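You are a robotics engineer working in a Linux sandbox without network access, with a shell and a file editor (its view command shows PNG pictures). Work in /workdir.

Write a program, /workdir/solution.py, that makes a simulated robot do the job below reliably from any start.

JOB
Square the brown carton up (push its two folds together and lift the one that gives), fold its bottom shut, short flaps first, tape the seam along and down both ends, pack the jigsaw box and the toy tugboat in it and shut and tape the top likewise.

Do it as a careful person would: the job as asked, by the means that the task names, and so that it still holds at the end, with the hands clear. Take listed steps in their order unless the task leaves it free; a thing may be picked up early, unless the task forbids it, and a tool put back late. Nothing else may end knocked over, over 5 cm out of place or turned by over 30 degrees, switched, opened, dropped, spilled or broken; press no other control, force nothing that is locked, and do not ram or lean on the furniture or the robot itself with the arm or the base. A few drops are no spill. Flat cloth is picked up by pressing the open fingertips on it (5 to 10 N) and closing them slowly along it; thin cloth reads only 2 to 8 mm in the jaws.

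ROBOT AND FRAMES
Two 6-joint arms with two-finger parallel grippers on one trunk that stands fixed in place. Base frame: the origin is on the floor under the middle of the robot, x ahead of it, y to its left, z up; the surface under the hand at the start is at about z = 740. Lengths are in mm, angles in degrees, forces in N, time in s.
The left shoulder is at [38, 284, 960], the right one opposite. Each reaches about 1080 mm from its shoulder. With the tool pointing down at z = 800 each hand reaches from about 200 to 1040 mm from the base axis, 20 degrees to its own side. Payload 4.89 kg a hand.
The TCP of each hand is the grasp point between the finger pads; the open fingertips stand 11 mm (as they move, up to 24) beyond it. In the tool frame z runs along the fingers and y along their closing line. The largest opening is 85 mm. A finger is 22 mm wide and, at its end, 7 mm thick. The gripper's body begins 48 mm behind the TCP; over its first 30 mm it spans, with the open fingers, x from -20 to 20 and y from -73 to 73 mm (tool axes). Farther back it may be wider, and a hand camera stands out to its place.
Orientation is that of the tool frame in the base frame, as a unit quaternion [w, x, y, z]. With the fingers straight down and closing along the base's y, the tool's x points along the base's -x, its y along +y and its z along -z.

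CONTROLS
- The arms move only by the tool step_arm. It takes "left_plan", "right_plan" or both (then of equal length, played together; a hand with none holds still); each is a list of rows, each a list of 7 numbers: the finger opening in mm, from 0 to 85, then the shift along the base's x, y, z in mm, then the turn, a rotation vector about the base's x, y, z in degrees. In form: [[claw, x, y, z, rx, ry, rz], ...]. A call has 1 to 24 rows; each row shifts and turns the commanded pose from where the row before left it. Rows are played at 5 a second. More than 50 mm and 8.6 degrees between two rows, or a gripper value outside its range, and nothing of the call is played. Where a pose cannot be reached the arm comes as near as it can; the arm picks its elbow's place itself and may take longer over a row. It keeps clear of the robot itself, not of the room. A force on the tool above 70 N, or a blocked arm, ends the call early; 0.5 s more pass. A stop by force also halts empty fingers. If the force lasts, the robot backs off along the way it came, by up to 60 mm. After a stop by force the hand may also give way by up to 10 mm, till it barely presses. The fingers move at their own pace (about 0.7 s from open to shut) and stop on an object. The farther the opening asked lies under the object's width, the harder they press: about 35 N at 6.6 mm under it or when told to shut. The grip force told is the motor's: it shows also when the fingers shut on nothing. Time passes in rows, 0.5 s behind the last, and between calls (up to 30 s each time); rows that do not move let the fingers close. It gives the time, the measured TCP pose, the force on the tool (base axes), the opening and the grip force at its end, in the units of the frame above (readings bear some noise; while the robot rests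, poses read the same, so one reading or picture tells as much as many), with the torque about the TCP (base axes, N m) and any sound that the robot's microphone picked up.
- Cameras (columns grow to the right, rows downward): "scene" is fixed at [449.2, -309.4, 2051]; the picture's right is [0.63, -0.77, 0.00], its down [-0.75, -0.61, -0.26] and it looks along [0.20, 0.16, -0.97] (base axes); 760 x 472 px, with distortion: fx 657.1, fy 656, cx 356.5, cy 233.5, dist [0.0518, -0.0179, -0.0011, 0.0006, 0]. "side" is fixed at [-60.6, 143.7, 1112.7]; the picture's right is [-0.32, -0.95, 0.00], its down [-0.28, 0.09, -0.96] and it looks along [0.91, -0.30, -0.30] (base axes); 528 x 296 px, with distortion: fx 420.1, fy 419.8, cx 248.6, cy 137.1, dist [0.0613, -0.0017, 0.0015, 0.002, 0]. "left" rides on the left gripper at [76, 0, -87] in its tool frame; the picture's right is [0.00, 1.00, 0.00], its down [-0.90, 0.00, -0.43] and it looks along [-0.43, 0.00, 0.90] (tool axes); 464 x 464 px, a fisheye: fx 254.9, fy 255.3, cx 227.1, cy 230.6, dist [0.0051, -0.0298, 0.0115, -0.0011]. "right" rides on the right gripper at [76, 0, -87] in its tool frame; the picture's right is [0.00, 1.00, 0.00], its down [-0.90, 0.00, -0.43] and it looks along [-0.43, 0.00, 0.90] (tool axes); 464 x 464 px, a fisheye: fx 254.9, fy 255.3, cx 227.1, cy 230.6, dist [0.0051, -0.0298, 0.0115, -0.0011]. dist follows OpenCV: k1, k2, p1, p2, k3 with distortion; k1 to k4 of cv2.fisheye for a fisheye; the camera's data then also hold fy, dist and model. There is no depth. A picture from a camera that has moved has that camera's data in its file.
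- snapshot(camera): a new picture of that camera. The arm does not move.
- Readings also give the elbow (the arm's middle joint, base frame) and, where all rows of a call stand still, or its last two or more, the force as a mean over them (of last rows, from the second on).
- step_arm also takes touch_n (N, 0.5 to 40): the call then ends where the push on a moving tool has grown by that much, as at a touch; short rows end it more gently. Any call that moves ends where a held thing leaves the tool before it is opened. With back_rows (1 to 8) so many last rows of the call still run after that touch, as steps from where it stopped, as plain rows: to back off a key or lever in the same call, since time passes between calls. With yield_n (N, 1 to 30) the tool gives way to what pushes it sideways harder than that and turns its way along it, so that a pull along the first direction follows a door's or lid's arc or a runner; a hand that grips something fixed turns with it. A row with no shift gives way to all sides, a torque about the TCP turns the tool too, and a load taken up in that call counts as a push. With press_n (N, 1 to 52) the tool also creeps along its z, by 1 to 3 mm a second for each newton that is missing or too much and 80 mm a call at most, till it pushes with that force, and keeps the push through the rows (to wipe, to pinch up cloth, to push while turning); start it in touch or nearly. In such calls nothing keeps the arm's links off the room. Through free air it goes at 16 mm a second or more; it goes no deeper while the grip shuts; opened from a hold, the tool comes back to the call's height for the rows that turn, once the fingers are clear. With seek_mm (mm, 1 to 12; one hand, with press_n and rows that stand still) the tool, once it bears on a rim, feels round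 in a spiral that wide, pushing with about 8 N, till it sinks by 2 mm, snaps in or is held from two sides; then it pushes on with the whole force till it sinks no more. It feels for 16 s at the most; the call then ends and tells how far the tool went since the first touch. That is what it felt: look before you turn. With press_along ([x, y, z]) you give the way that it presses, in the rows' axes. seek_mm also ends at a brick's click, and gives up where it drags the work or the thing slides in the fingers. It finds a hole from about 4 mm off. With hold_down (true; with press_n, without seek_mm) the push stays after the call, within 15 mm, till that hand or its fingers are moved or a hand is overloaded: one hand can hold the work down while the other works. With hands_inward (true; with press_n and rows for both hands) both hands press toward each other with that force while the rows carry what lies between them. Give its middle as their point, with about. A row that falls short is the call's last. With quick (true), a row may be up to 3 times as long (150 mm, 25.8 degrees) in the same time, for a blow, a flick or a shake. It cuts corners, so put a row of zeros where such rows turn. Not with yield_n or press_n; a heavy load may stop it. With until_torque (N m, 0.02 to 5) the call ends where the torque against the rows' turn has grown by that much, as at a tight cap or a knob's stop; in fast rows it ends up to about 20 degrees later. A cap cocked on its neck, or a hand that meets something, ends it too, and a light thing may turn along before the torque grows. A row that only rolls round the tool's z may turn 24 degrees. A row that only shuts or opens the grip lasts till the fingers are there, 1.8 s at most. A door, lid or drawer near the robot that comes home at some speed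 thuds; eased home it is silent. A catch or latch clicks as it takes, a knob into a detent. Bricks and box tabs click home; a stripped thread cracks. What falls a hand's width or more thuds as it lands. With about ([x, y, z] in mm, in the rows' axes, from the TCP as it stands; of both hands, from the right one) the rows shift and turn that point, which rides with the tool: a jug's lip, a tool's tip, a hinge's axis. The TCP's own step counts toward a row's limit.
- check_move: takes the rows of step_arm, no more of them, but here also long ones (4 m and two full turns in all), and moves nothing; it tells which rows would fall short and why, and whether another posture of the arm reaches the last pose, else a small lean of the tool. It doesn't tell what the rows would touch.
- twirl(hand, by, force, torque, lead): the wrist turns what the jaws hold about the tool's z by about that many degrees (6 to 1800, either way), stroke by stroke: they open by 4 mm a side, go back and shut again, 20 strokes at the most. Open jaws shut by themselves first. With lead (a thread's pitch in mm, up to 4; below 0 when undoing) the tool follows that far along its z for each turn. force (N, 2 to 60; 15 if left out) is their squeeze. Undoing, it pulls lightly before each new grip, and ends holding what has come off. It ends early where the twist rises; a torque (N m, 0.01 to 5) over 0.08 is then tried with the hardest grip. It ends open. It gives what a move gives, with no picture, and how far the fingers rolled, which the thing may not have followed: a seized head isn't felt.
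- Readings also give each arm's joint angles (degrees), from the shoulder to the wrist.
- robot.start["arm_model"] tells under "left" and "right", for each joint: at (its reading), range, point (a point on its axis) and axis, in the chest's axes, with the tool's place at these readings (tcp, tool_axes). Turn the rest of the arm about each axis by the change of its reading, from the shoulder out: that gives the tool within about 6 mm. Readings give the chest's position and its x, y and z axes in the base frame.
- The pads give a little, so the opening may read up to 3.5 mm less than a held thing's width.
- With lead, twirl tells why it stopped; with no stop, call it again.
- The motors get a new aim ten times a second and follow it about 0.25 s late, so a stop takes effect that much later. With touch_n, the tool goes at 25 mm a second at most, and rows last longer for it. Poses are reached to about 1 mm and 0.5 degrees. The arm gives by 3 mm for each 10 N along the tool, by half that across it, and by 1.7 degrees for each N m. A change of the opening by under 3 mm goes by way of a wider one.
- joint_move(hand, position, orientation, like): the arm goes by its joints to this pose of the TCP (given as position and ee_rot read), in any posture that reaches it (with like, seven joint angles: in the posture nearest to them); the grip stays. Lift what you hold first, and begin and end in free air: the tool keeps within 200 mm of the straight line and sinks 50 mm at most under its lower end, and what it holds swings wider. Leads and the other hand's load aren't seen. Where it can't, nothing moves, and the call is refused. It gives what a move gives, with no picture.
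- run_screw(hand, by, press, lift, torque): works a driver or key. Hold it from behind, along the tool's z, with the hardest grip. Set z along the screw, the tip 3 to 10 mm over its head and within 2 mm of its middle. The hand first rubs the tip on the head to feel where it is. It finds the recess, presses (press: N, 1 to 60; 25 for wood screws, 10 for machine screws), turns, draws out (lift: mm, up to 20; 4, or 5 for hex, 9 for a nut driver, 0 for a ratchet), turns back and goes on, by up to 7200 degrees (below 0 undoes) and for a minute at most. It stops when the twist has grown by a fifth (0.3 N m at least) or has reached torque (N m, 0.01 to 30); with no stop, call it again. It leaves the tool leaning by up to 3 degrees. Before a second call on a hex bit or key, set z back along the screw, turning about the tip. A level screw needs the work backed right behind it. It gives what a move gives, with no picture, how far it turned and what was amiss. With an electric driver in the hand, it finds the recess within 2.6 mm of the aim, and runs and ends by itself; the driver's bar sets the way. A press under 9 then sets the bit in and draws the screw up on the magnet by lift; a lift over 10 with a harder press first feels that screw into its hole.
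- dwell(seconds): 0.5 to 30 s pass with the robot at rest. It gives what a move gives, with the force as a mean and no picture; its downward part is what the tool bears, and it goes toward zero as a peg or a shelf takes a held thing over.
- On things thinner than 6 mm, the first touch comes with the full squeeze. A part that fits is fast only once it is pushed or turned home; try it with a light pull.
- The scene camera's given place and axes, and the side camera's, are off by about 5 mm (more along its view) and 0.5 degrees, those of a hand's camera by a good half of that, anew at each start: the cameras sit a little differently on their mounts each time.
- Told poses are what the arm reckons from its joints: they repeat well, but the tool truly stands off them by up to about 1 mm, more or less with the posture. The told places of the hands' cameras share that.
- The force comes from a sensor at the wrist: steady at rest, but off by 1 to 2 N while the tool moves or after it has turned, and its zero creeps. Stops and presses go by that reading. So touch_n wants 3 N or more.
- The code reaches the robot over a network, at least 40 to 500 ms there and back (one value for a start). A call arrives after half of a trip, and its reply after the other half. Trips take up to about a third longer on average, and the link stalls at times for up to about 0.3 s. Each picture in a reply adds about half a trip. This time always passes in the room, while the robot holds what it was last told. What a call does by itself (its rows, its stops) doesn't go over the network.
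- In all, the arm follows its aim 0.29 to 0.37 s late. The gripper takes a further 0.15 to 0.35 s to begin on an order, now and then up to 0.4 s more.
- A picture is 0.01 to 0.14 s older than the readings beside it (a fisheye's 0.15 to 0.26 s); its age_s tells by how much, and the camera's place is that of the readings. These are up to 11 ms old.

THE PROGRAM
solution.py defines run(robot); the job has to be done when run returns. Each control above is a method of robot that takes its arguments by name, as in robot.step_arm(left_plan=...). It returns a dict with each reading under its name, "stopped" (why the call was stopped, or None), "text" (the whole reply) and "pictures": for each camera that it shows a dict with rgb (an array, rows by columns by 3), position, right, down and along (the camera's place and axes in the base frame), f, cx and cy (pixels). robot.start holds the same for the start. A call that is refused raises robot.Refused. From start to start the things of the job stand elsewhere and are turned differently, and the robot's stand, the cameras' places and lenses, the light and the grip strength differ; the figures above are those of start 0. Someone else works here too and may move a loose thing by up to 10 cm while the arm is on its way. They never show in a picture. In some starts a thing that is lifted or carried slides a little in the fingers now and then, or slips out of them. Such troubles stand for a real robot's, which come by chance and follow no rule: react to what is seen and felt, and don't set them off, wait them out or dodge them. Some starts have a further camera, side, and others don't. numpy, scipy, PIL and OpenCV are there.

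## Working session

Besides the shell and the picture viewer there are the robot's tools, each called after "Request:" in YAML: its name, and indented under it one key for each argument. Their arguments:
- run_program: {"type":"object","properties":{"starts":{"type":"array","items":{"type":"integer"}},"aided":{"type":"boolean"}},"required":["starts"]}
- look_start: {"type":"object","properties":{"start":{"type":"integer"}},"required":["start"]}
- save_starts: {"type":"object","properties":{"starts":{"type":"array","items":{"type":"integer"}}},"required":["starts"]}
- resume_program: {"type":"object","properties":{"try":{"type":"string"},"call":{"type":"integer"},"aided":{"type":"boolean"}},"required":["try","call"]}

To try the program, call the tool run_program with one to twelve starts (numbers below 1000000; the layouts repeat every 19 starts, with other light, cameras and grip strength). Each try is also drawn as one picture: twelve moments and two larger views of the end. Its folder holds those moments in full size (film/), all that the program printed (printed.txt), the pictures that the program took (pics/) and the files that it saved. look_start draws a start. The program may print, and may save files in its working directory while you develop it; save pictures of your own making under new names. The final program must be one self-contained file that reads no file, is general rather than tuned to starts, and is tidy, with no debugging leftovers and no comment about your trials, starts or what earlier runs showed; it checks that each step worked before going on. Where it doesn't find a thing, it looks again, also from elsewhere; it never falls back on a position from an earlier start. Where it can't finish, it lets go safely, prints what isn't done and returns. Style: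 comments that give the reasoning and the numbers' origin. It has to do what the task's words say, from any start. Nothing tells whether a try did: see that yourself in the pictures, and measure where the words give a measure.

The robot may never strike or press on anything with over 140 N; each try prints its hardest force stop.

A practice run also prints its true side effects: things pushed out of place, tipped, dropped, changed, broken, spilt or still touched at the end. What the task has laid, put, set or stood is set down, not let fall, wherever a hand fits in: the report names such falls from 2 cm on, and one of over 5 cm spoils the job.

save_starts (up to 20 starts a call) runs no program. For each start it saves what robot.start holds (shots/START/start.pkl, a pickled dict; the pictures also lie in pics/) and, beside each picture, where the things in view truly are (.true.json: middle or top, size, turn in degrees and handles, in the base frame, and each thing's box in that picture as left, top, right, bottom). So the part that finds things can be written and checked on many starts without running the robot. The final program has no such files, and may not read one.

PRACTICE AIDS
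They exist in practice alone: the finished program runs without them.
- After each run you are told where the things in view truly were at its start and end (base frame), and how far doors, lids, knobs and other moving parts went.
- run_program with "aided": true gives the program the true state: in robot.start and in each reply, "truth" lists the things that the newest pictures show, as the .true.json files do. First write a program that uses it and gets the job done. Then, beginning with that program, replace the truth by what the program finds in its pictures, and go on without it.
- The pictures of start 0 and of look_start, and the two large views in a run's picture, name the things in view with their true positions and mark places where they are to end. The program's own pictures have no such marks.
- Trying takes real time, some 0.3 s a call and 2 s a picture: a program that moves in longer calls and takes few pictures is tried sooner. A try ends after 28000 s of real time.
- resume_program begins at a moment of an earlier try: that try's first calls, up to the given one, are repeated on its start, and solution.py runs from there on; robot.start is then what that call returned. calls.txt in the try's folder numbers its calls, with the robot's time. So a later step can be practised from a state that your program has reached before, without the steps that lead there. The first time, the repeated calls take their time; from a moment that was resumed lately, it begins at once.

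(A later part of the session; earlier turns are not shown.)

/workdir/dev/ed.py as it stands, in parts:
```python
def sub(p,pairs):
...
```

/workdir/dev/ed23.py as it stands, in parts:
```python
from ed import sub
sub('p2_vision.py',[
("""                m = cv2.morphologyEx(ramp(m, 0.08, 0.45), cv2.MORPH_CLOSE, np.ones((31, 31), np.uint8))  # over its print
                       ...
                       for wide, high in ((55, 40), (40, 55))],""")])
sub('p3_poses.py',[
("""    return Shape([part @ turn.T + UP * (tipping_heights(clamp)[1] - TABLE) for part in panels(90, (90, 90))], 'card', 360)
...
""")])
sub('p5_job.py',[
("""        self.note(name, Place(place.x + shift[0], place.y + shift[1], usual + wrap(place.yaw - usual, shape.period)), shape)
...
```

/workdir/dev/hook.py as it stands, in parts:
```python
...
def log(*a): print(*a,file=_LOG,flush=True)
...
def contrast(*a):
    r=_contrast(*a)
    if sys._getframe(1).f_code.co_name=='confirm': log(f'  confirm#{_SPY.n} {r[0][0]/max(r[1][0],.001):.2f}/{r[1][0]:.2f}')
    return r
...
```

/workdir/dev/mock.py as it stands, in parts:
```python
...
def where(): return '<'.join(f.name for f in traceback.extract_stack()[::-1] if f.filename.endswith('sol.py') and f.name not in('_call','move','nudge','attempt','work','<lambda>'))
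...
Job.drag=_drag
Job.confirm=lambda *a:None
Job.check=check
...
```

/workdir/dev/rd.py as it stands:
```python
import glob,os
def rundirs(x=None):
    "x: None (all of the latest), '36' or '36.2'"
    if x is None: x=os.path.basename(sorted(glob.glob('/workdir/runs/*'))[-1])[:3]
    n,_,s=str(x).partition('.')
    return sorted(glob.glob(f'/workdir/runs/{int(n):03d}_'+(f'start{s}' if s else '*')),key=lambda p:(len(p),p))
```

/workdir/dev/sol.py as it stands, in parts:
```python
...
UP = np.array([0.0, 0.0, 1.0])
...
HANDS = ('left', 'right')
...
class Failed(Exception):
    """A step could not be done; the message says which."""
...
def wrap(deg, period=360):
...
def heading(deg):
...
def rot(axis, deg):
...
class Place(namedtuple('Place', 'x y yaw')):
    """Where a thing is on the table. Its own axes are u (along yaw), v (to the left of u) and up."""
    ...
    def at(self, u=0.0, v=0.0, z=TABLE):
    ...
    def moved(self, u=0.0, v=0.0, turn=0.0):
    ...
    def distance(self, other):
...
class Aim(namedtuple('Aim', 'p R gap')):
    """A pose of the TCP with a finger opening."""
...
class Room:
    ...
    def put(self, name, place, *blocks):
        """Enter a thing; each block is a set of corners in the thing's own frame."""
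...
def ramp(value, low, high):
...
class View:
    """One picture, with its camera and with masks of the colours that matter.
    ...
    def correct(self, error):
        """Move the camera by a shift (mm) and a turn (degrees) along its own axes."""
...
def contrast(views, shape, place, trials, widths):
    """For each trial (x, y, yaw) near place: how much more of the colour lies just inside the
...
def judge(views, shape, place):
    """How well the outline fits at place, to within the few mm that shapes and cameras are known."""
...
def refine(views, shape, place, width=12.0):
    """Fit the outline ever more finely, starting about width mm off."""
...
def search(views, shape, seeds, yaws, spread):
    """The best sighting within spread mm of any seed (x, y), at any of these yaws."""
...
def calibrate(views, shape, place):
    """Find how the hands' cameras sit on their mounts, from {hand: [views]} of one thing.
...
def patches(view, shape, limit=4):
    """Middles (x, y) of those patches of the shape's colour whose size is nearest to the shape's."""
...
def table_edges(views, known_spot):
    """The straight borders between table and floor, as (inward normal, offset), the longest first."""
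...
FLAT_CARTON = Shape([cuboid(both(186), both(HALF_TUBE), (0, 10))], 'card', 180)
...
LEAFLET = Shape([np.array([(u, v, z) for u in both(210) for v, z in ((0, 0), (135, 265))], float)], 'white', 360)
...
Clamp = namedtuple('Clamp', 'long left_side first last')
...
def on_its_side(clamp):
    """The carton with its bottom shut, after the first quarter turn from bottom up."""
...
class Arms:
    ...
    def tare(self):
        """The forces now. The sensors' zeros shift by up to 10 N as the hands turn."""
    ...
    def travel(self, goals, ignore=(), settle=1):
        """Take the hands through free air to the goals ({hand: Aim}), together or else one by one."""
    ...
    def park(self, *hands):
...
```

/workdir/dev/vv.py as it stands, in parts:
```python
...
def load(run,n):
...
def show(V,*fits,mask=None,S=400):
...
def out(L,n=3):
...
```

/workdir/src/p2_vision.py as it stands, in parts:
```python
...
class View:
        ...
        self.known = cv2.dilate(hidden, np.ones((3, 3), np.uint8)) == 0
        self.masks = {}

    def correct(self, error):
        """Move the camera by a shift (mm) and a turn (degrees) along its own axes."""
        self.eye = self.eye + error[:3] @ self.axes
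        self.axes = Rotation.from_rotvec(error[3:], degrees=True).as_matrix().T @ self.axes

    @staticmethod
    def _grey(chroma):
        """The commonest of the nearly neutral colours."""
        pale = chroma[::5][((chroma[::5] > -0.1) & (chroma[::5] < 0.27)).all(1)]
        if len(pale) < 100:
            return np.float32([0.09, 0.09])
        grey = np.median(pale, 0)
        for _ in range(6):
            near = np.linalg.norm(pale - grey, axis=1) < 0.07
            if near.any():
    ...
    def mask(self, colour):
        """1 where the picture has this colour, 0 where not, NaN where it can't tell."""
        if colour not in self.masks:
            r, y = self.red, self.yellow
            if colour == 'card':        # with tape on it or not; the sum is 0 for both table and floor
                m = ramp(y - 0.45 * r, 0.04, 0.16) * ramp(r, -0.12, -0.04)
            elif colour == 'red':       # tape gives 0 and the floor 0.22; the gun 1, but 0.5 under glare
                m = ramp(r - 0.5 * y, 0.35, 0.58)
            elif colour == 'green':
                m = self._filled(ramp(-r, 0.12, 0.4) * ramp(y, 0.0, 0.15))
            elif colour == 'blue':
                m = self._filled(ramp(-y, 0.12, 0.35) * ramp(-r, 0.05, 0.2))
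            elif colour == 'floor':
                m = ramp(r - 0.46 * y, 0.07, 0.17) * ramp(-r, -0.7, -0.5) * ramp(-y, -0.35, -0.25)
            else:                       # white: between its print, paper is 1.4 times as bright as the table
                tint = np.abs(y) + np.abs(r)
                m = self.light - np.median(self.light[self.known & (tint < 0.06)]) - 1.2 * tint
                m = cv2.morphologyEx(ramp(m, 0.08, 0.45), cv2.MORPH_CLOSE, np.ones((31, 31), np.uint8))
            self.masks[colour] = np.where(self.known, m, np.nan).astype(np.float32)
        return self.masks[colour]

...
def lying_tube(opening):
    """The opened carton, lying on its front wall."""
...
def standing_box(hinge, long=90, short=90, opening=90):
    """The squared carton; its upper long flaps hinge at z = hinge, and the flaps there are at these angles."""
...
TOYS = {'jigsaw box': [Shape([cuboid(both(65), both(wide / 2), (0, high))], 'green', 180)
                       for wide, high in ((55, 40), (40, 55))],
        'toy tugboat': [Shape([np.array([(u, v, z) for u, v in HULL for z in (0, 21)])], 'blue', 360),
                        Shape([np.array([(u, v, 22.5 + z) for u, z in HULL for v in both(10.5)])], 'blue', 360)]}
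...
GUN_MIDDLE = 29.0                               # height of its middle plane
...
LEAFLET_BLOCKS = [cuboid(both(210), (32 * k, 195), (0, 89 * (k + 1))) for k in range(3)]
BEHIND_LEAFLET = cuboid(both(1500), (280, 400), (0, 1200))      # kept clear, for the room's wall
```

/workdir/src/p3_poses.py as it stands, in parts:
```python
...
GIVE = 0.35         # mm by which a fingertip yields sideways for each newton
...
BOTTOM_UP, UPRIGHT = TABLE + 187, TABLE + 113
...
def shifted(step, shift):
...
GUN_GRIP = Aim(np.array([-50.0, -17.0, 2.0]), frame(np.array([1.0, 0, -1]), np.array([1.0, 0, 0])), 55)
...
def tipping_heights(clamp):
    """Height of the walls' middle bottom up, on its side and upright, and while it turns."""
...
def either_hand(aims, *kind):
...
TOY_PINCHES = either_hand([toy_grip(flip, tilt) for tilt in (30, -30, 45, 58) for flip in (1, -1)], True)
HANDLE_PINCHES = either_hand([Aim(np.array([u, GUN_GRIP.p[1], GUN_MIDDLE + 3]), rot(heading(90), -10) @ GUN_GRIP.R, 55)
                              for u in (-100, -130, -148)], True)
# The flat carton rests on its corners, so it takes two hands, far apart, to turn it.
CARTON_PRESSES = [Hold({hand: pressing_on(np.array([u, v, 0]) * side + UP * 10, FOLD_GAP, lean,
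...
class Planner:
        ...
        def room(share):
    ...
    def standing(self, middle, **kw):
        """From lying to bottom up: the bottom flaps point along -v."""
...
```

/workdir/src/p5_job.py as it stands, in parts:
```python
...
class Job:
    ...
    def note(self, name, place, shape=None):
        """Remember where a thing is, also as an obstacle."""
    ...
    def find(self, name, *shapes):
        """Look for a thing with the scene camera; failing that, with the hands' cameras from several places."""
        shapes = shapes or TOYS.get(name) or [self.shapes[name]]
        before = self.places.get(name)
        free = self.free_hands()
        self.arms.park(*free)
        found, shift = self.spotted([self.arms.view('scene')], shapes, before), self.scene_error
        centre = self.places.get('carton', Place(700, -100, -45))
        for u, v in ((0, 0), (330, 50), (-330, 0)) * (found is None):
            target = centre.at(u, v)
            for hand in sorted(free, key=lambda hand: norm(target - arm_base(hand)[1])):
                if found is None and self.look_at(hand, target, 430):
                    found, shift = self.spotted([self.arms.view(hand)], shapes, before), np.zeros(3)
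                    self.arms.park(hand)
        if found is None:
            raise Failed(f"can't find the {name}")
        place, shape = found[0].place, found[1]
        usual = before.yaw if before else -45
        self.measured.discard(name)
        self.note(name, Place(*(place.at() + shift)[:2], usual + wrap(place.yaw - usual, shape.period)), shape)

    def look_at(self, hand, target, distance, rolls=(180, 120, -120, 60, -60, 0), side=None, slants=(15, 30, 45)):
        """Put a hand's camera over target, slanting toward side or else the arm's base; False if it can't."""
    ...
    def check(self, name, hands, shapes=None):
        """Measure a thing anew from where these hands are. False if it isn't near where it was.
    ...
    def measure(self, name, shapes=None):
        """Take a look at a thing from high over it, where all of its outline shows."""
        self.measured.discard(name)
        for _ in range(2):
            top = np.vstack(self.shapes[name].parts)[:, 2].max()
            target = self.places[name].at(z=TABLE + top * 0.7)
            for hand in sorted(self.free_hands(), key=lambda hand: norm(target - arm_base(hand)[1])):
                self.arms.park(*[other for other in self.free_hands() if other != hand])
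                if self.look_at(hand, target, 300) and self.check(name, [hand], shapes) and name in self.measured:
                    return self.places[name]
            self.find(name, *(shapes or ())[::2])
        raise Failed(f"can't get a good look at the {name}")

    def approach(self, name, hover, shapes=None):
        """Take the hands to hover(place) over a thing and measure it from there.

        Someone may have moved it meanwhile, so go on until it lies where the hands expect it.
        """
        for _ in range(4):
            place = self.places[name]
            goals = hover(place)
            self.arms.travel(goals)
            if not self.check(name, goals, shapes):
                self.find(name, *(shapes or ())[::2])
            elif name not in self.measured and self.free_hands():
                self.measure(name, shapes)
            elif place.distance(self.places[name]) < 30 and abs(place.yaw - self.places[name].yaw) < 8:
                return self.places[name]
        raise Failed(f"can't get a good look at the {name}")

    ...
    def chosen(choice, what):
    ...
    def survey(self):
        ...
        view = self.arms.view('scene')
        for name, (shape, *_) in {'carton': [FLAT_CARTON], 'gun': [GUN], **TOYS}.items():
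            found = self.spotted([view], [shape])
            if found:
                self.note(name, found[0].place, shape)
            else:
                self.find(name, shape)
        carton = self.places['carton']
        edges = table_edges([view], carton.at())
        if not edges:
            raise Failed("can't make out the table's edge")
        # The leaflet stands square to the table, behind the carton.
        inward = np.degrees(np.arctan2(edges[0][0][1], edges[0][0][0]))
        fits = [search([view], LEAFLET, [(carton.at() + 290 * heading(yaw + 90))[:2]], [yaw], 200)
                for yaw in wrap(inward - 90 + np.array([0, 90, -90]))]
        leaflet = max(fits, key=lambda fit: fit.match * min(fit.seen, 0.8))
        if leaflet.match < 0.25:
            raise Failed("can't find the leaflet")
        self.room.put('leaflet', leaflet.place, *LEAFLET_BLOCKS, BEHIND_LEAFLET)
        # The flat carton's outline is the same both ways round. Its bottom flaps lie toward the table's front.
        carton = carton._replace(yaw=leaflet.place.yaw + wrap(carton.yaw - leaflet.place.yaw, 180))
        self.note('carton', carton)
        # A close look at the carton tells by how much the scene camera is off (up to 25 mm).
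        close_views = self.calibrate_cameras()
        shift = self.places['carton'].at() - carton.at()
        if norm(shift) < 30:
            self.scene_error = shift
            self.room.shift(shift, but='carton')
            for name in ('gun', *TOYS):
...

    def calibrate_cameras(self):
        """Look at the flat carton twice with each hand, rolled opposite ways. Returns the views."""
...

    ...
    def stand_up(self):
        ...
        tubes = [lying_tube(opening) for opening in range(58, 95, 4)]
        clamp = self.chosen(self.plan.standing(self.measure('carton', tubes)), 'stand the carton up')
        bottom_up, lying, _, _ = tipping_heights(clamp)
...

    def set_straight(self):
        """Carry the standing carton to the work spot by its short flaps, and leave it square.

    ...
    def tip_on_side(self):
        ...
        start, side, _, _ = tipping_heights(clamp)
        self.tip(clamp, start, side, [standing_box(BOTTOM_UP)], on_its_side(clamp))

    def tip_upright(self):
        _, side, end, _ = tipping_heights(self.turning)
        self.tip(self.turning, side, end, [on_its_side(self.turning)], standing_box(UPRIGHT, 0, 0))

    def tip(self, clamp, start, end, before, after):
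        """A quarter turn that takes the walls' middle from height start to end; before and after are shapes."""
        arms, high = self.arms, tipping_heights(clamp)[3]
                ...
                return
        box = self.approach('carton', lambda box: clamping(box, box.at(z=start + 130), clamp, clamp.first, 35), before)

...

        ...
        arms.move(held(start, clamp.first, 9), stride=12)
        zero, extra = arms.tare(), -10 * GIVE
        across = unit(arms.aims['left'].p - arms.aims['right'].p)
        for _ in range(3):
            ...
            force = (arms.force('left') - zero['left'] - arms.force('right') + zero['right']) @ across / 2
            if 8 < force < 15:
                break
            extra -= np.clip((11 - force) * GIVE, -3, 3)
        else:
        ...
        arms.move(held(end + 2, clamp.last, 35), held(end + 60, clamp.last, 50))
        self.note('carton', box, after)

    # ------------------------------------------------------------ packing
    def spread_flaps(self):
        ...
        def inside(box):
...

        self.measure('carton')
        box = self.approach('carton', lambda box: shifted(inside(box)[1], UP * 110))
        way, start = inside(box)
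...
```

View /workdir/runs/051_start109/film.png

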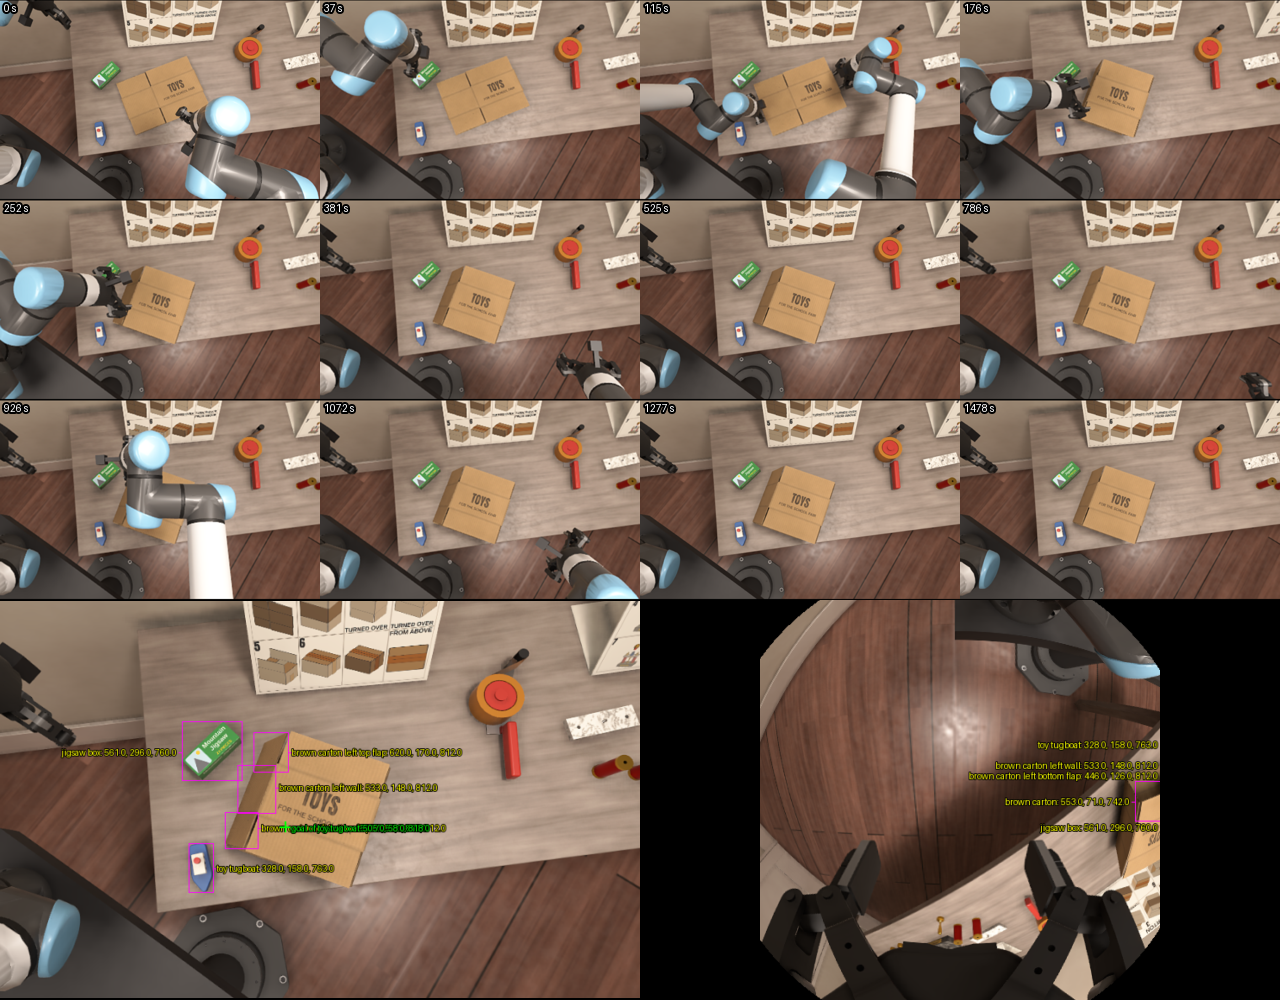

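```bash
cd /workdir/dev; cat > pv.py <<'E'
"views from pics/ of a final run"
from sol import *
from rd import *
import json
def pv(run,n):
    f=glob.glob(rundirs(run)[0]+f'/pics/{n:03d}_*.png')[-1]; p=json.load(open(f[:-4]+'.json')); p['rgb']=cv2.imread(f)[...,::-1].copy()
    V=View(p); V.rgb=p['rgb']; return V
from vv import show,out,draw
E
cat > t13.py <<'E'
from pv import *
L=[show(pv('51.109',n),S=300) for n in (67,72,73,97,105)]+[show(pv('51.106',n),S=300) for n in (233,237,238,252,253)]+[show(pv('51.106',n),S=300) for n in (262,266,267)]+[show(pv('51.104',n),S=300) for n in (529,532)]
out(L,5)
E
timeout 60 python3 t13.py; sed -n '64,92p' ../runs/051_start109/calls.txt | tr '\n' ';'; ls ../runs/051_start109/film
```

```text
64 217.8 s step_arm;65 223.4 s step_arm;66 228.9 s step_arm;67 232.8 s step_arm;68 238.3 s step_arm;69 243.8 s step_arm;70 249.4 s step_arm;71 252.3 s step_arm;72 252.4 s snapshot;73 261.2 s step_arm;74 266.6 s step_arm;75 272.1 s step_arm;76 277.6 s step_arm;77 281.5 s step_arm;78 281.6 s snapshot;79 290.5 s step_arm;80 296.0 s step_arm;81 299.6 s step_arm;82 299.6 s snapshot;83 310.0 s step_arm;84 315.6 s step_arm;85 316.7 s step_arm;86 316.8 s snapshot;87 327.6 s step_arm;88 333.1 s step_arm;89 334.3 s step_arm;90 339.8 s step_arm;91 345.3 s step_arm;92 349.4 s step_arm;00_0s.png
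01_37s.png
02_115s.png
03_176s.png
04_252s.png
05_381s.png
06_525s.png
07_786s.png
08_926s.png
09_1072s.png
10_1277s.png
11_1478s.png
```

View /workdir/pics/a.png

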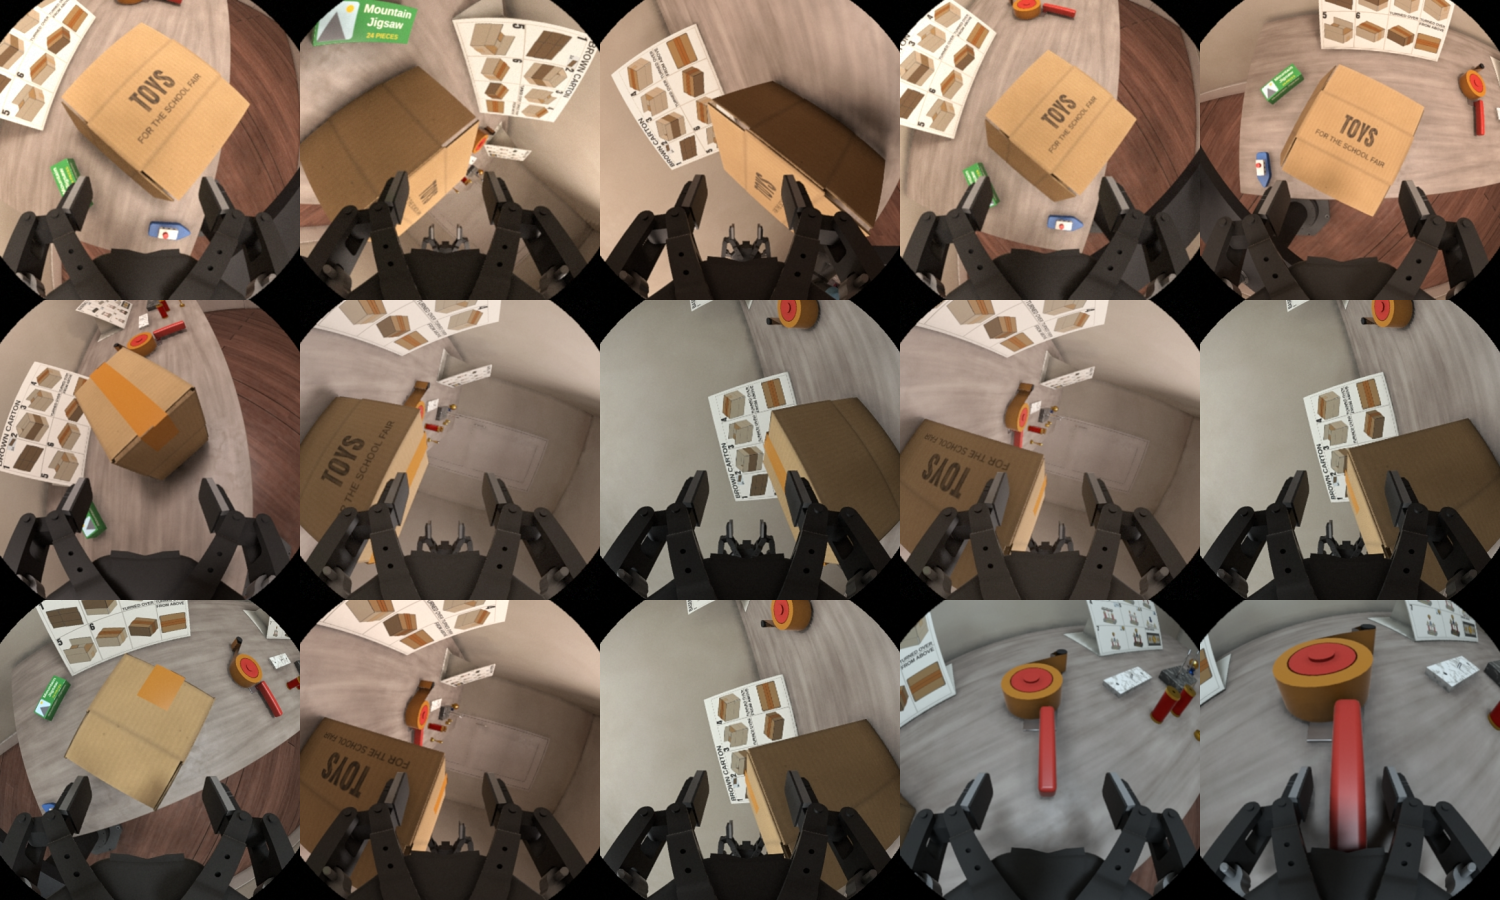

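View /workdir/runs/051_start101/pics/005_scene.png

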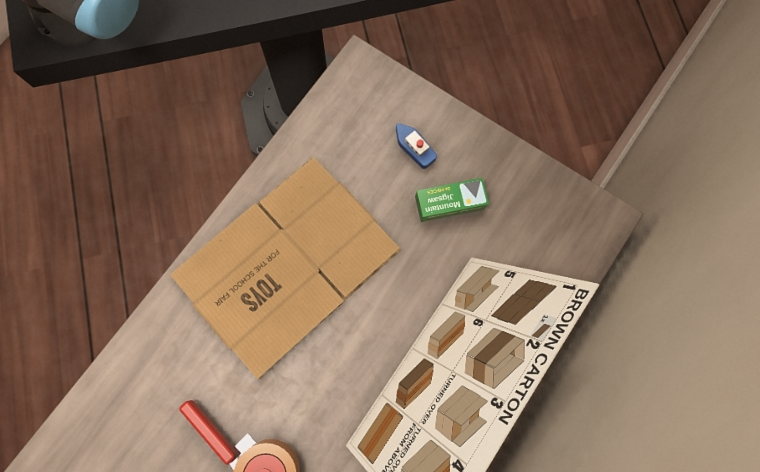

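```bash
cd /workdir/dev; sed -n '48,64p' ../runs/051_start109/calls.txt | tr '\n' ';'; echo; cat > t14.py <<'E'
from pv import *
import sol
run='51.106'
views={'left':[pv(run,13),pv(run,17)],'right':[pv(run,30),pv(run,34)]}
every=views['left']+views['right']; P=Place(711,-189,-71).moved(75)
st=search(every,FLAT_CARTON,[P.at()[:2]],[P.yaw],28); place,E=calibrate(views,FLAT_CARTON,st.place)
def v(n,h): V=pv(run,n); V.correct(E[h]); return V
best=None
for side in (1,-1):
  for way in (1,-1):
    sh=on_its_side(Clamp(True,side,way*45,-way*45))
    f=search([v(262,'right')],sh,[np.array([740.,-195.])],[-10,0,-20],40); print(side,way,np.round(f.place),round(f.match,2),round(f.seen,2))
    if best is None or f.match>best[0].match: best=(f,sh)
f,sh=best
L=[]
for a,b in ((252,253),(266,267)):
    V=[v(a,'left'),v(b,'right')]; g=refine(V,sh,f.place,10); print(np.round(g.place),round(g.match,2),round(g.seen,2),judge(V,sh,f.place)[1:],contrast(V,sh,f.place,np.array([f.place]),(7.,10.)))
    L+=[show(x,(sh,f.place),(sh,g.place),mask='card',S=350) for x in V]
V=pv('51.101',5); L.append(show(V,mask='white',S=350)); L.append(show(v(262,'right'),(sh,f.place),S=350))
out(L,4)
E
timeout 100 python3 t14.py
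```

```text
48 176.4 s snapshot;49 182.8 s step_arm;50 188.3 s step_arm;51 191.0 s step_arm;52 191.1 s snapshot;53 191.3 s snapshot;54 199.2 s step_arm;55 200.5 s step_arm;56 201.6 s dwell;57 203.9 s step_arm;58 206.1 s step_arm;59 207.0 s step_arm;60 211.9 s step_arm;61 213.0 s step_arm;62 214.3 s step_arm;63 216.5 s step_arm;64 217.8 s step_arm;
1 1 [ 667. -179.  -10.] 0.96 1.0
1 -1 [ 736. -191.  -10.] 0.96 1.0
-1 1 [ 736. -191.  -10.] 0.96 1.0
-1 -1 [ 667. -179.  -10.] 0.96 1.0
[ 735. -185.   -5.] 0.91 0.59 (np.float64(0.6636730001735094), np.float64(0.5766626841895659)) (array([0.483537]), array([0.55279271]))
[ 734. -185.   -6.] 0.83 0.66 (np.float64(0.6101850244536329), np.float64(0.6366959064327485)) (array([0.51117532]), array([0.61459552]))
```

View /workdir/pics/a.png

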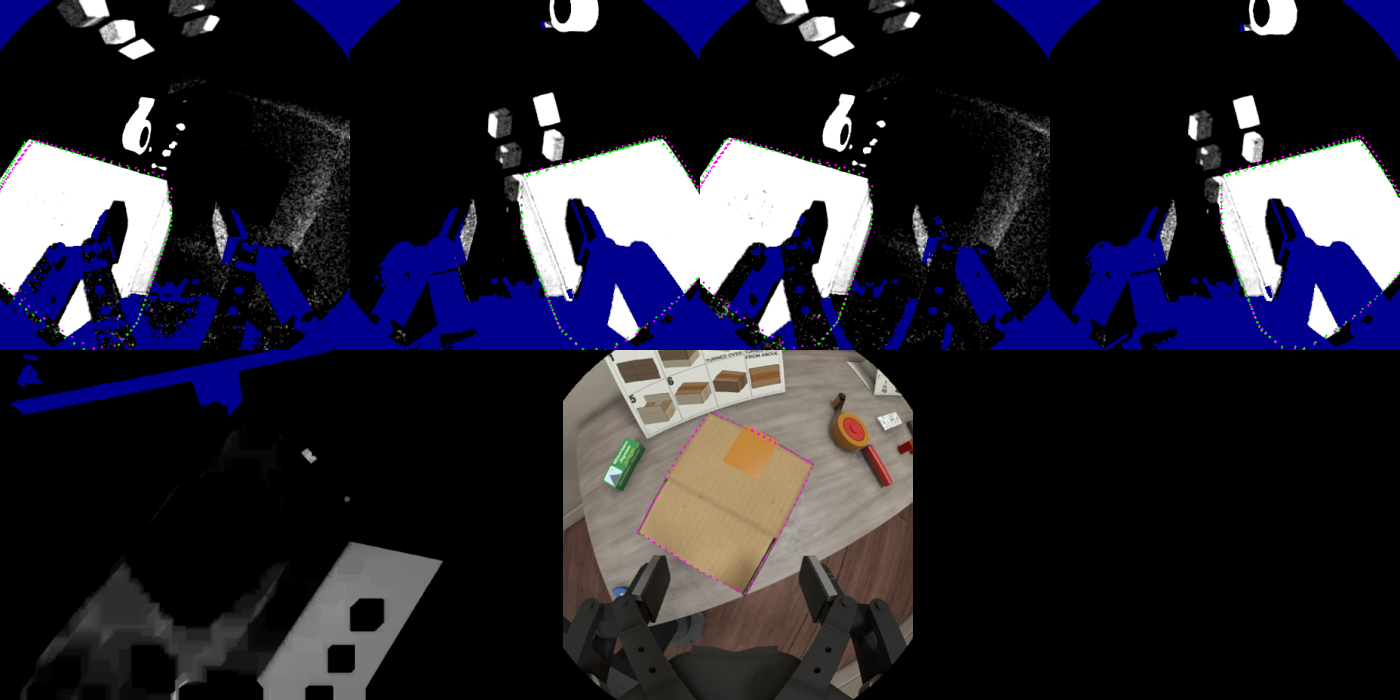

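```bash
cd /workdir/dev; grep -h '^== 2 stand' ../runs/04[348]_*/log.txt | grep -o 'W=[0-9]*' | sort | uniq -c | tr '\n' ' '; echo; cat > t15.py <<'E'
from pv import *
import sol
def leaf(V,carton,norm_):
    V.masks.pop('white',None)
    if norm_:
        r,y=V.red,V.yellow; tint=np.abs(y)+np.abs(r)
        m=V.light-np.median(V.light[V.known&(tint<0.06)])-1.2*tint
        paper=np.clip(np.percentile(m[V.known],99),0.15,0.5)
        m=cv2.morphologyEx(ramp(m,0.35*paper,0.85*paper),cv2.MORPH_CLOSE,np.ones((31,31),np.uint8))
        V.masks['white']=np.where(V.known,m,np.nan).astype(np.float32)
    edges=table_edges([V],carton.at()); inward=np.degrees(np.arctan2(edges[0][0][1],edges[0][0][0]))
    fits=[search([V],LEAFLET,[(carton.at()+290*heading(yaw+90))[:2]],[yaw],200) for yaw in wrap(inward-90+np.array([0,90,-90]))]
    fits.sort(key=lambda fit:-fit.match*min(fit.seen,.8)); f=fits[0]
    return f'{np.round(f.place).astype(int)} m{f.match:.2f} s{f.seen:.2f} 2nd {fits[1].match:.2f}'+(f' p{paper:.2f}' if norm_ else f' in{inward:.0f}')
import sys
ds=sorted(glob.glob('/workdir/runs/051_*')+glob.glob('/workdir/runs/04[48]_*'),key=lambda d:(int(d.split('start')[-1])%19,d))[int(sys.argv[1])::2]
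for d in ds:
    f=[x for x in sorted(glob.glob(d+'/pics/*_scene.png')) if '000_' not in x]
    if not f: continue
    s=int(d.split('start')[-1]); V=pv(f"{int(d.split('/')[-1][:3])}.{s}",int(f[0].split('/')[-1][:3]))
    c=search([V],FLAT_CARTON,patches(V,FLAT_CARTON),np.arange(0,180,12),70).place
    print(s%19,s,leaf(V,c,0),'|',leaf(V,c,1),flush=True)
E
(timeout 100 python3 t15.py 0 > o1.txt 2>&1 & timeout 100 python3 t15.py 1 > o2.txt 2>&1; wait); cat o1.txt o2.txt | sort -n
```

```text
      1 W=64       1 W=68       4 W=70       3 W=71       5 W=72       2 W=73       4 W=74       2 W=75       3 W=76       4 W=77       1 W=78       1 W=82       1 W=84 
0 57 [985   6 -48] m0.57 s1.00 2nd 0.09 in-48 | [986   6 -48] m0.74 s1.00 2nd 0.13 p0.39
1 20 [971   1 -49] m0.67 s0.59 2nd 0.06 in41 | [971   1 -49] m0.95 s0.59 2nd 0.09 p0.38
1 20 [971   1 -49] m0.67 s0.59 2nd 0.06 in41 | [972   1 -49] m0.95 s0.59 2nd 0.09 p0.38
2 40 [934   4 -51] m0.46 s0.80 2nd 0.07 in42 | [931  -1 -48] m0.65 s0.80 2nd 0.12 p0.35
3 41 [973   5 -48] m0.54 s0.96 2nd 0.11 in-48 | [973   4 -48] m0.74 s0.96 2nd 0.14 p0.37
3 60 [973   6 -48] m0.71 s0.63 2nd 0.09 in42 | [973   6 -48] m0.92 s0.63 2nd 0.10 p0.40
4 61 [1012  100  -47] m0.49 s0.80 2nd 0.06 in42 | [1012  101  -47] m0.71 s0.81 2nd 0.09 p0.35
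5 100 [868 143 -48] m0.66 s0.60 2nd 0.10 in42 | [868 143 -49] m0.93 s0.60 2nd 0.10 p0.40
5 43 [871 151 -48] m0.60 s1.00 2nd 0.12 in42 | [871 151 -49] m0.69 s1.00 2nd 0.11 p0.41
5 43 [871 151 -48] m0.60 s1.00 2nd 0.12 in42 | [871 151 -49] m0.69 s1.00 2nd 0.11 p0.41
6 101 [882 119 -49] m0.25 s0.80 2nd 0.04 in41 | [876 106 -49] m0.59 s0.81 2nd 0.10 p0.25
6 6 [890  99 -48] m0.58 s0.72 2nd 0.08 in42 | [890  99 -48] m0.80 s0.72 2nd 0.08 p0.40
6 6 [890  99 -48] m0.58 s0.72 2nd 0.08 in42 | [890  99 -48] m0.80 s0.72 2nd 0.08 p0.40
7 102 [924  45 -48] m0.71 s0.65 2nd 0.09 in42 | [925  45 -48] m0.91 s0.65 2nd 0.09 p0.39
7 64 [916  47 -48] m0.63 s0.62 2nd 0.06 in42 | [917  47 -48] m0.88 s0.62 2nd 0.06 p0.39
8 103 [1106 -267  -93] m0.46 s0.78 2nd 0.08 in-3 | [1107 -267  -93] m0.73 s0.77 2nd 0.11 p0.34
8 27 [1134 -261  -95] m0.51 s0.96 2nd 0.07 in-3 | [1133 -261  -95] m0.70 s0.97 2nd 0.07 p0.39
8 46 [1127 -261  -93] m0.55 s0.99 2nd 0.10 in-3 | [1127 -261  -93] m0.71 s0.99 2nd 0.15 p0.39
9 104 [868  79 -49] m0.44 s0.75 2nd 0.09 in-48 | [868  80 -49] m0.63 s0.75 2nd 0.12 p0.37
9 47 [879  82 -48] m0.54 s0.74 2nd 0.07 in42 | [878  82 -48] m0.75 s0.74 2nd 0.09 p0.40
10 105 [1026   50  -48] m0.52 s0.71 2nd 0.07 in42 | [1026   51  -48] m0.78 s0.71 2nd 0.10 p0.36
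10 67 [1033   57  -48] m0.48 s0.90 2nd 0.16 in-48 | [1032   57  -47] m0.74 s0.90 2nd 0.19 p0.34
11 106 [988 -46 -47] m0.50 s1.00 2nd 0.11 in-48 | [988 -46 -47] m0.74 s1.00 2nd 0.13 p0.34
11 49 [972 -51 -48] m0.56 s1.00 2nd 0.12 in-48 | [972 -51 -48] m0.80 s1.00 2nd 0.16 p0.35
12 107 [928 -12 -48] m0.69 s0.61 2nd 0.06 in42 | [928 -11 -48] m0.92 s0.61 2nd 0.07 p0.39
12 50 [914 -13 -47] m0.51 s0.76 2nd 0.09 in42 | [914 -13 -48] m0.73 s0.76 2nd 0.12 p0.39
13 108 [922  57 -49] m0.53 s0.78 2nd 0.06 in42 | [921  56 -49] m0.80 s0.79 2nd 0.09 p0.36
13 70 [913  34 -49] m0.36 s0.71 2nd 0.07 in41 | [914  34 -49] m0.61 s0.71 2nd 0.08 p0.34
14 109 [881 152 -51] m0.54 s0.58 2nd 0.04 in42 | [881 152 -51] m0.98 s0.58 2nd 0.06 p0.32
14 52 [876 145 -51] m0.63 s0.63 2nd 0.06 in42 | [876 145 -51] m0.87 s0.63 2nd 0.07 p0.39
15 110 [923  98 -47] m0.51 s0.96 2nd 0.03 in-48 | [923  97 -47] m0.67 s0.96 2nd 0.14 p0.39
15 53 [924 104 -47] m0.57 s0.64 2nd 0.09 in42 | [924 103 -48] m0.88 s0.64 2nd 0.09 p0.37
16 111 [762 338  -5] m0.57 s0.85 2nd 0.05 in87 | [762 337  -5] m0.72 s0.85 2nd 0.13 p0.41
16 54 [763 335  -2] m0.55 s0.88 2nd 0.14 in-3 | [764 335  -2] m0.70 s0.88 2nd 0.11 p0.39
17 74 [867  81 -49] m0.47 s0.84 2nd 0.10 in-49 | [868  81 -49] m0.61 s0.84 2nd 0.12 p0.39
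18 56 [966  42 -48] m0.55 s0.96 2nd 0.06 in42 | [966  42 -48] m0.74 s0.96 2nd 0.08 p0.37
```

```bash
cd /workdir/dev; cat > ed24.py <<'E'
from ed import sub
sub('p2_vision.py',[
("# white: between its print, paper is 1.4 times as bright as the table","# white: between its print, paper is 1.3 to 1.5 times as bright as the table"),
("""                m = cv2.morphologyEx(ramp(m, 0.08, 0.45), cv2.MORPH_CLOSE, np.ones((31, 31), np.uint8))
""","""                paper = np.clip(np.percentile(m[self.known], 99), 0.15, 0.5)
                m = cv2.morphologyEx(ramp(m, 0.35 * paper, 0.85 * paper), cv2.MORPH_CLOSE, np.ones((31, 31), np.uint8))
""")])
sub('p3_poses.py',[(("HANDLE_PINCHES = either_hand","# The flat carton rests on"),
"""# Leaning by 55 degrees reaches farther, but only at the handle's end do the knuckles stay clear of it.
HANDLE_PINCHES = either_hand([Aim(np.array([u, GUN_GRIP.p[1], GUN_MIDDLE + 3]), rot(heading(90), 45 - lean) @ GUN_GRIP.R,
                                  GUN_GRIP.gap) for u, lean in ((-60, 45), (-135, 45), (-135, 55), (-148, 55))], True)
""")])
sub('p5_job.py',[
("""        shapes = shapes or TOYS.get(name) or [self.shapes[name]]
        before = self.places.get(name)
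""","""        shapes = shapes or TOYS.get(name) or [self.shapes[name]]
        shapes = shapes[::2] if len(shapes) > 3 else shapes     # from afar, neighbours look alike
        before = self.places.get(name)
"""),
("""            self.find(name, *(shapes or ())[::2])
        raise Failed(f"can't get a good look at the {name}")

    def approach""","""            self.find(name, *shapes or ())
        raise Failed(f"can't get a good look at the {name}")

    def approach"""),
(("""        for _ in range(4):
            place = self.places[name]
            goals = hover(place)""","    @staticmethod\n    def chosen"),
"""        from_above = False
        for _ in range(4):
            place = self.places[name]
            goals = hover(place)
            self.arms.travel(goals)
            # The look from above counts for more than one from here, where only a corner may show.
            if from_above and self.still_there(name, goals):
                return place
            if not self.check(name, goals, shapes):
                self.find(name, *shapes or ())
            from_above = name not in self.measured
            if from_above:
                self.measure(name, shapes)
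            elif place.distance(self.places[name]) < 30 and abs(place.yaw - self.places[name].yaw) < 8:
                return self.places[name]
        raise Failed(f"can't get a good look at the {name}")

    def still_there(self, name, hands):
        \"\"\"Whether as much of a thing's outline as these hands see is right to about a centimetre.\"\"\"
        views, place = [self.arms.view(hand) for hand in hands], self.places[name]
        score, seen = contrast(views, self.shapes[name], place, np.array([place]), (7.0, 10.0))
        return score[0] >= 0.5 * seen[0] - 0.02

    def confirm(self, name, hands):
        \"\"\"A last look before a thing is touched, in case it was moved while the hands came down.\"\"\"
        if not self.still_there(name, hands):
            self.measured.discard(name)
            raise Failed(f"the {name} isn't where it was")

"""),
(("""        edges = table_edges([view], carton.at())
        if not edges:""","        # The flat carton's outline is the same both"),
"""        leaflet = self.find_leaflet(view, carton)
        self.room.put('leaflet', leaflet, *LEAFLET_BLOCKS, BEHIND_LEAFLET)
"""),
("yaw=leaflet.place.yaw + wrap(carton.yaw - leaflet.place.yaw, 180))","yaw=leaflet.yaw + wrap(carton.yaw - leaflet.yaw, 180))"),
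("""    def calibrate_cameras(self):""","""    def find_leaflet(self, view, carton):
        \"\"\"It stands square to the table, behind the carton. If view doesn't show it, ask the hands' cameras.\"\"\"
        for hand in (None, *HANDS):
            if hand and self.look_at(hand, carton.at(), 480):
                view = self.arms.view(hand)
                self.arms.park(hand)
            for normal, _ in table_edges([view], carton.at())[:1]:
                inward = np.degrees(np.arctan2(normal[1], normal[0]))
                fits = [search([view], LEAFLET, [(carton.at() + 290 * heading(yaw + 90))[:2]], [yaw], 200)
                        for yaw in wrap(inward - 90 + np.array([0, 90, -90]))]
                fit = max(fits, key=lambda fit: fit.match * min(fit.seen, 0.8))
                if fit.match > 0.3:     # its print spoils the outline: it scores 0.6 or more, chance under 0.2
                    return fit.place
        raise Failed("can't find the leaflet")

    def calibrate_cameras(self):"""),
(("        clamp = self.chosen(self.plan.standing(self.measure","    def set_straight"),
"""        standing = [standing_box(BOTTOM_UP, 0, 0, opening) for opening in (90, 96, 78, 84)]
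        middle = self.measure('carton', standing + tubes if self.again else tubes)
        clamp = self.chosen(self.plan.standing(middle), 'stand the carton up')
        bottom_up, lying, _, _ = tipping_heights(clamp)
        self.tip(clamp, lying, bottom_up, tubes, standing)

"""),
("[standing_box(BOTTOM_UP)], on_its_side(clamp))","[standing_box(BOTTOM_UP)], [on_its_side(clamp)])"),
("[on_its_side(self.turning)], standing_box(UPRIGHT, 0, 0))","[on_its_side(self.turning)], [standing_box(UPRIGHT, 0, 0)])"),
(("""        \"\"\"A quarter turn that takes""","        box = self.approach('carton', lambda box: clamping"),
"""        \"\"\"A quarter turn that takes the walls' middle from height start to end.

        before and after are the shapes that the carton may have then.
        \"\"\"
        arms, high = self.arms, tipping_heights(clamp)[3]

        def turned():
            self.measure('carton', after + before)
            return any(self.shapes['carton'] is shape for shape in after)

        if self.again and turned():     # after a failure it may have come down on either face
            return
"""),
("""        zero, extra = arms.tare(), -10 * GIVE
""","""        wanted = 15 if self.again else 11       # it weighs about 1 N, but its walls may be slanting
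        zero, extra = arms.tare(), (1 - wanted) * GIVE
"""),
("""            if 8 < force < 15:
                break
            extra -= np.clip((11 - force) * GIVE, -3, 3)""","""            if wanted - 3 < force < wanted + 4:
                break
            extra -= np.clip((wanted - force) * GIVE, -3, 3)"""),
("""        self.note('carton', box, after)
""","""        self.note('carton', box, after[0])
        if not turned():
            raise Failed('the carton has slipped from between the hands')
"""),
("""        self.measure('carton')
        box = self.approach('carton', lambda box: shifted(inside(box)[1], UP * 110))""","""        box = self.approach('carton', lambda box: shifted(inside(box)[1], UP * 110))""")])
E
python3 ed24.py; ./build.py; awk 'length>121{print FILENAME":"FNR": "$0}' ../src/*
sed -i "s/f_code.co_name=='confirm'/f_code.co_name=='still_there'/" hook.py
cat > t16.py <<'E'
from vv import *
import re
# do the before/after shapes tell apart? views of the upright carton (step 9) and of it on its side
for d in sorted(glob.glob('/workdir/runs/048_*'))[:12:2]:
    t=open(d+'/log.txt').read(); m=re.search(r'== 9 spread.*?\n\s+check#(\d+) carton True .*?\[(.*?)\]',t)
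    if not m: continue
    V=load('48.'+d.split('start')[-1],int(m[1])); P=Place(*map(float,m[2].split(',')))
    print([round(refine([V],s,P,10).match,2) for s in [standing_box(UPRIGHT,0,0)]+[on_its_side(Clamp(l,1,w*45,-w*45)) for l in (True,False) for w in (1,-1)]])
from pv import pv
V=pv('51.106',262); P=Place(736,-191,-10); print([round(refine([V],s,P,10).match,2) for s in (on_its_side(Clamp(True,1,-45,45)),standing_box(BOTTOM_UP),standing_box(UPRIGHT,0,0))])
V=pv('51.109',97); P=Place(561,40,-76); print([round(refine([V],s,P,10).match,2) for s in (lying_tube(58),lying_tube(66),lying_tube(74),standing_box(BOTTOM_UP,0,0),standing_box(BOTTOM_UP,0,0,78))])
E
sed -i 's/^Job.confirm=lambda \*a:None/Job.confirm=lambda *a:None; Job.still_there=lambda *a:True/' mock.py
(timeout 100 python3 t16.py > o1.txt 2>&1; timeout 60 python3 mock.py 6 >> o1.txt 2>&1) & timeout 100 python3 mock.py 10 14 > o2.txt 2>&1; wait; cat o1.txt o2.txt; ./mk.py last=5 wd=900
```

```text
[np.float64(0.96), np.float64(0.19), np.float64(0.25), np.float64(0.19), np.float64(0.43)]
[np.float64(0.96), np.float64(0.23), np.float64(0.25), np.float64(0.18), np.float64(0.44)]
[np.float64(0.96), np.float64(0.21), np.float64(0.56), np.float64(0.19), np.float64(0.43)]
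[np.float64(0.97), np.float64(0.22), np.float64(0.25), np.float64(0.2), np.float64(0.43)]
[np.float64(0.97), np.float64(0.18), np.float64(0.22), np.float64(0.18), np.float64(0.43)]
[np.float64(0.95), np.float64(0.22), np.float64(0.28), np.float64(0.18), np.float64(0.43)]
[np.float64(0.95), np.float64(0.58), np.float64(0.6)]
[np.float64(0.7), np.float64(0.96), np.float64(0.55), np.float64(0.2), np.float64(0.15)]
layout 6: The carton is packed and taped.
   sim 1049 s, cpu 28 s (8, 'tape')
layout 10: 
   drag gun [1174. -300.   44.] [1118. -298.   34.] [1118. -298.   34.]
   drag gun [1118. -298.   34.] [1174. -300.   44.] [1174. -300.   44.]The carton is packed and taped.
   sim 1193 s, cpu 28 s (8, 'tape')
layout 14: The carton is packed and taped.
   sim 1056 s, cpu 32 s (8, 'tape')
```

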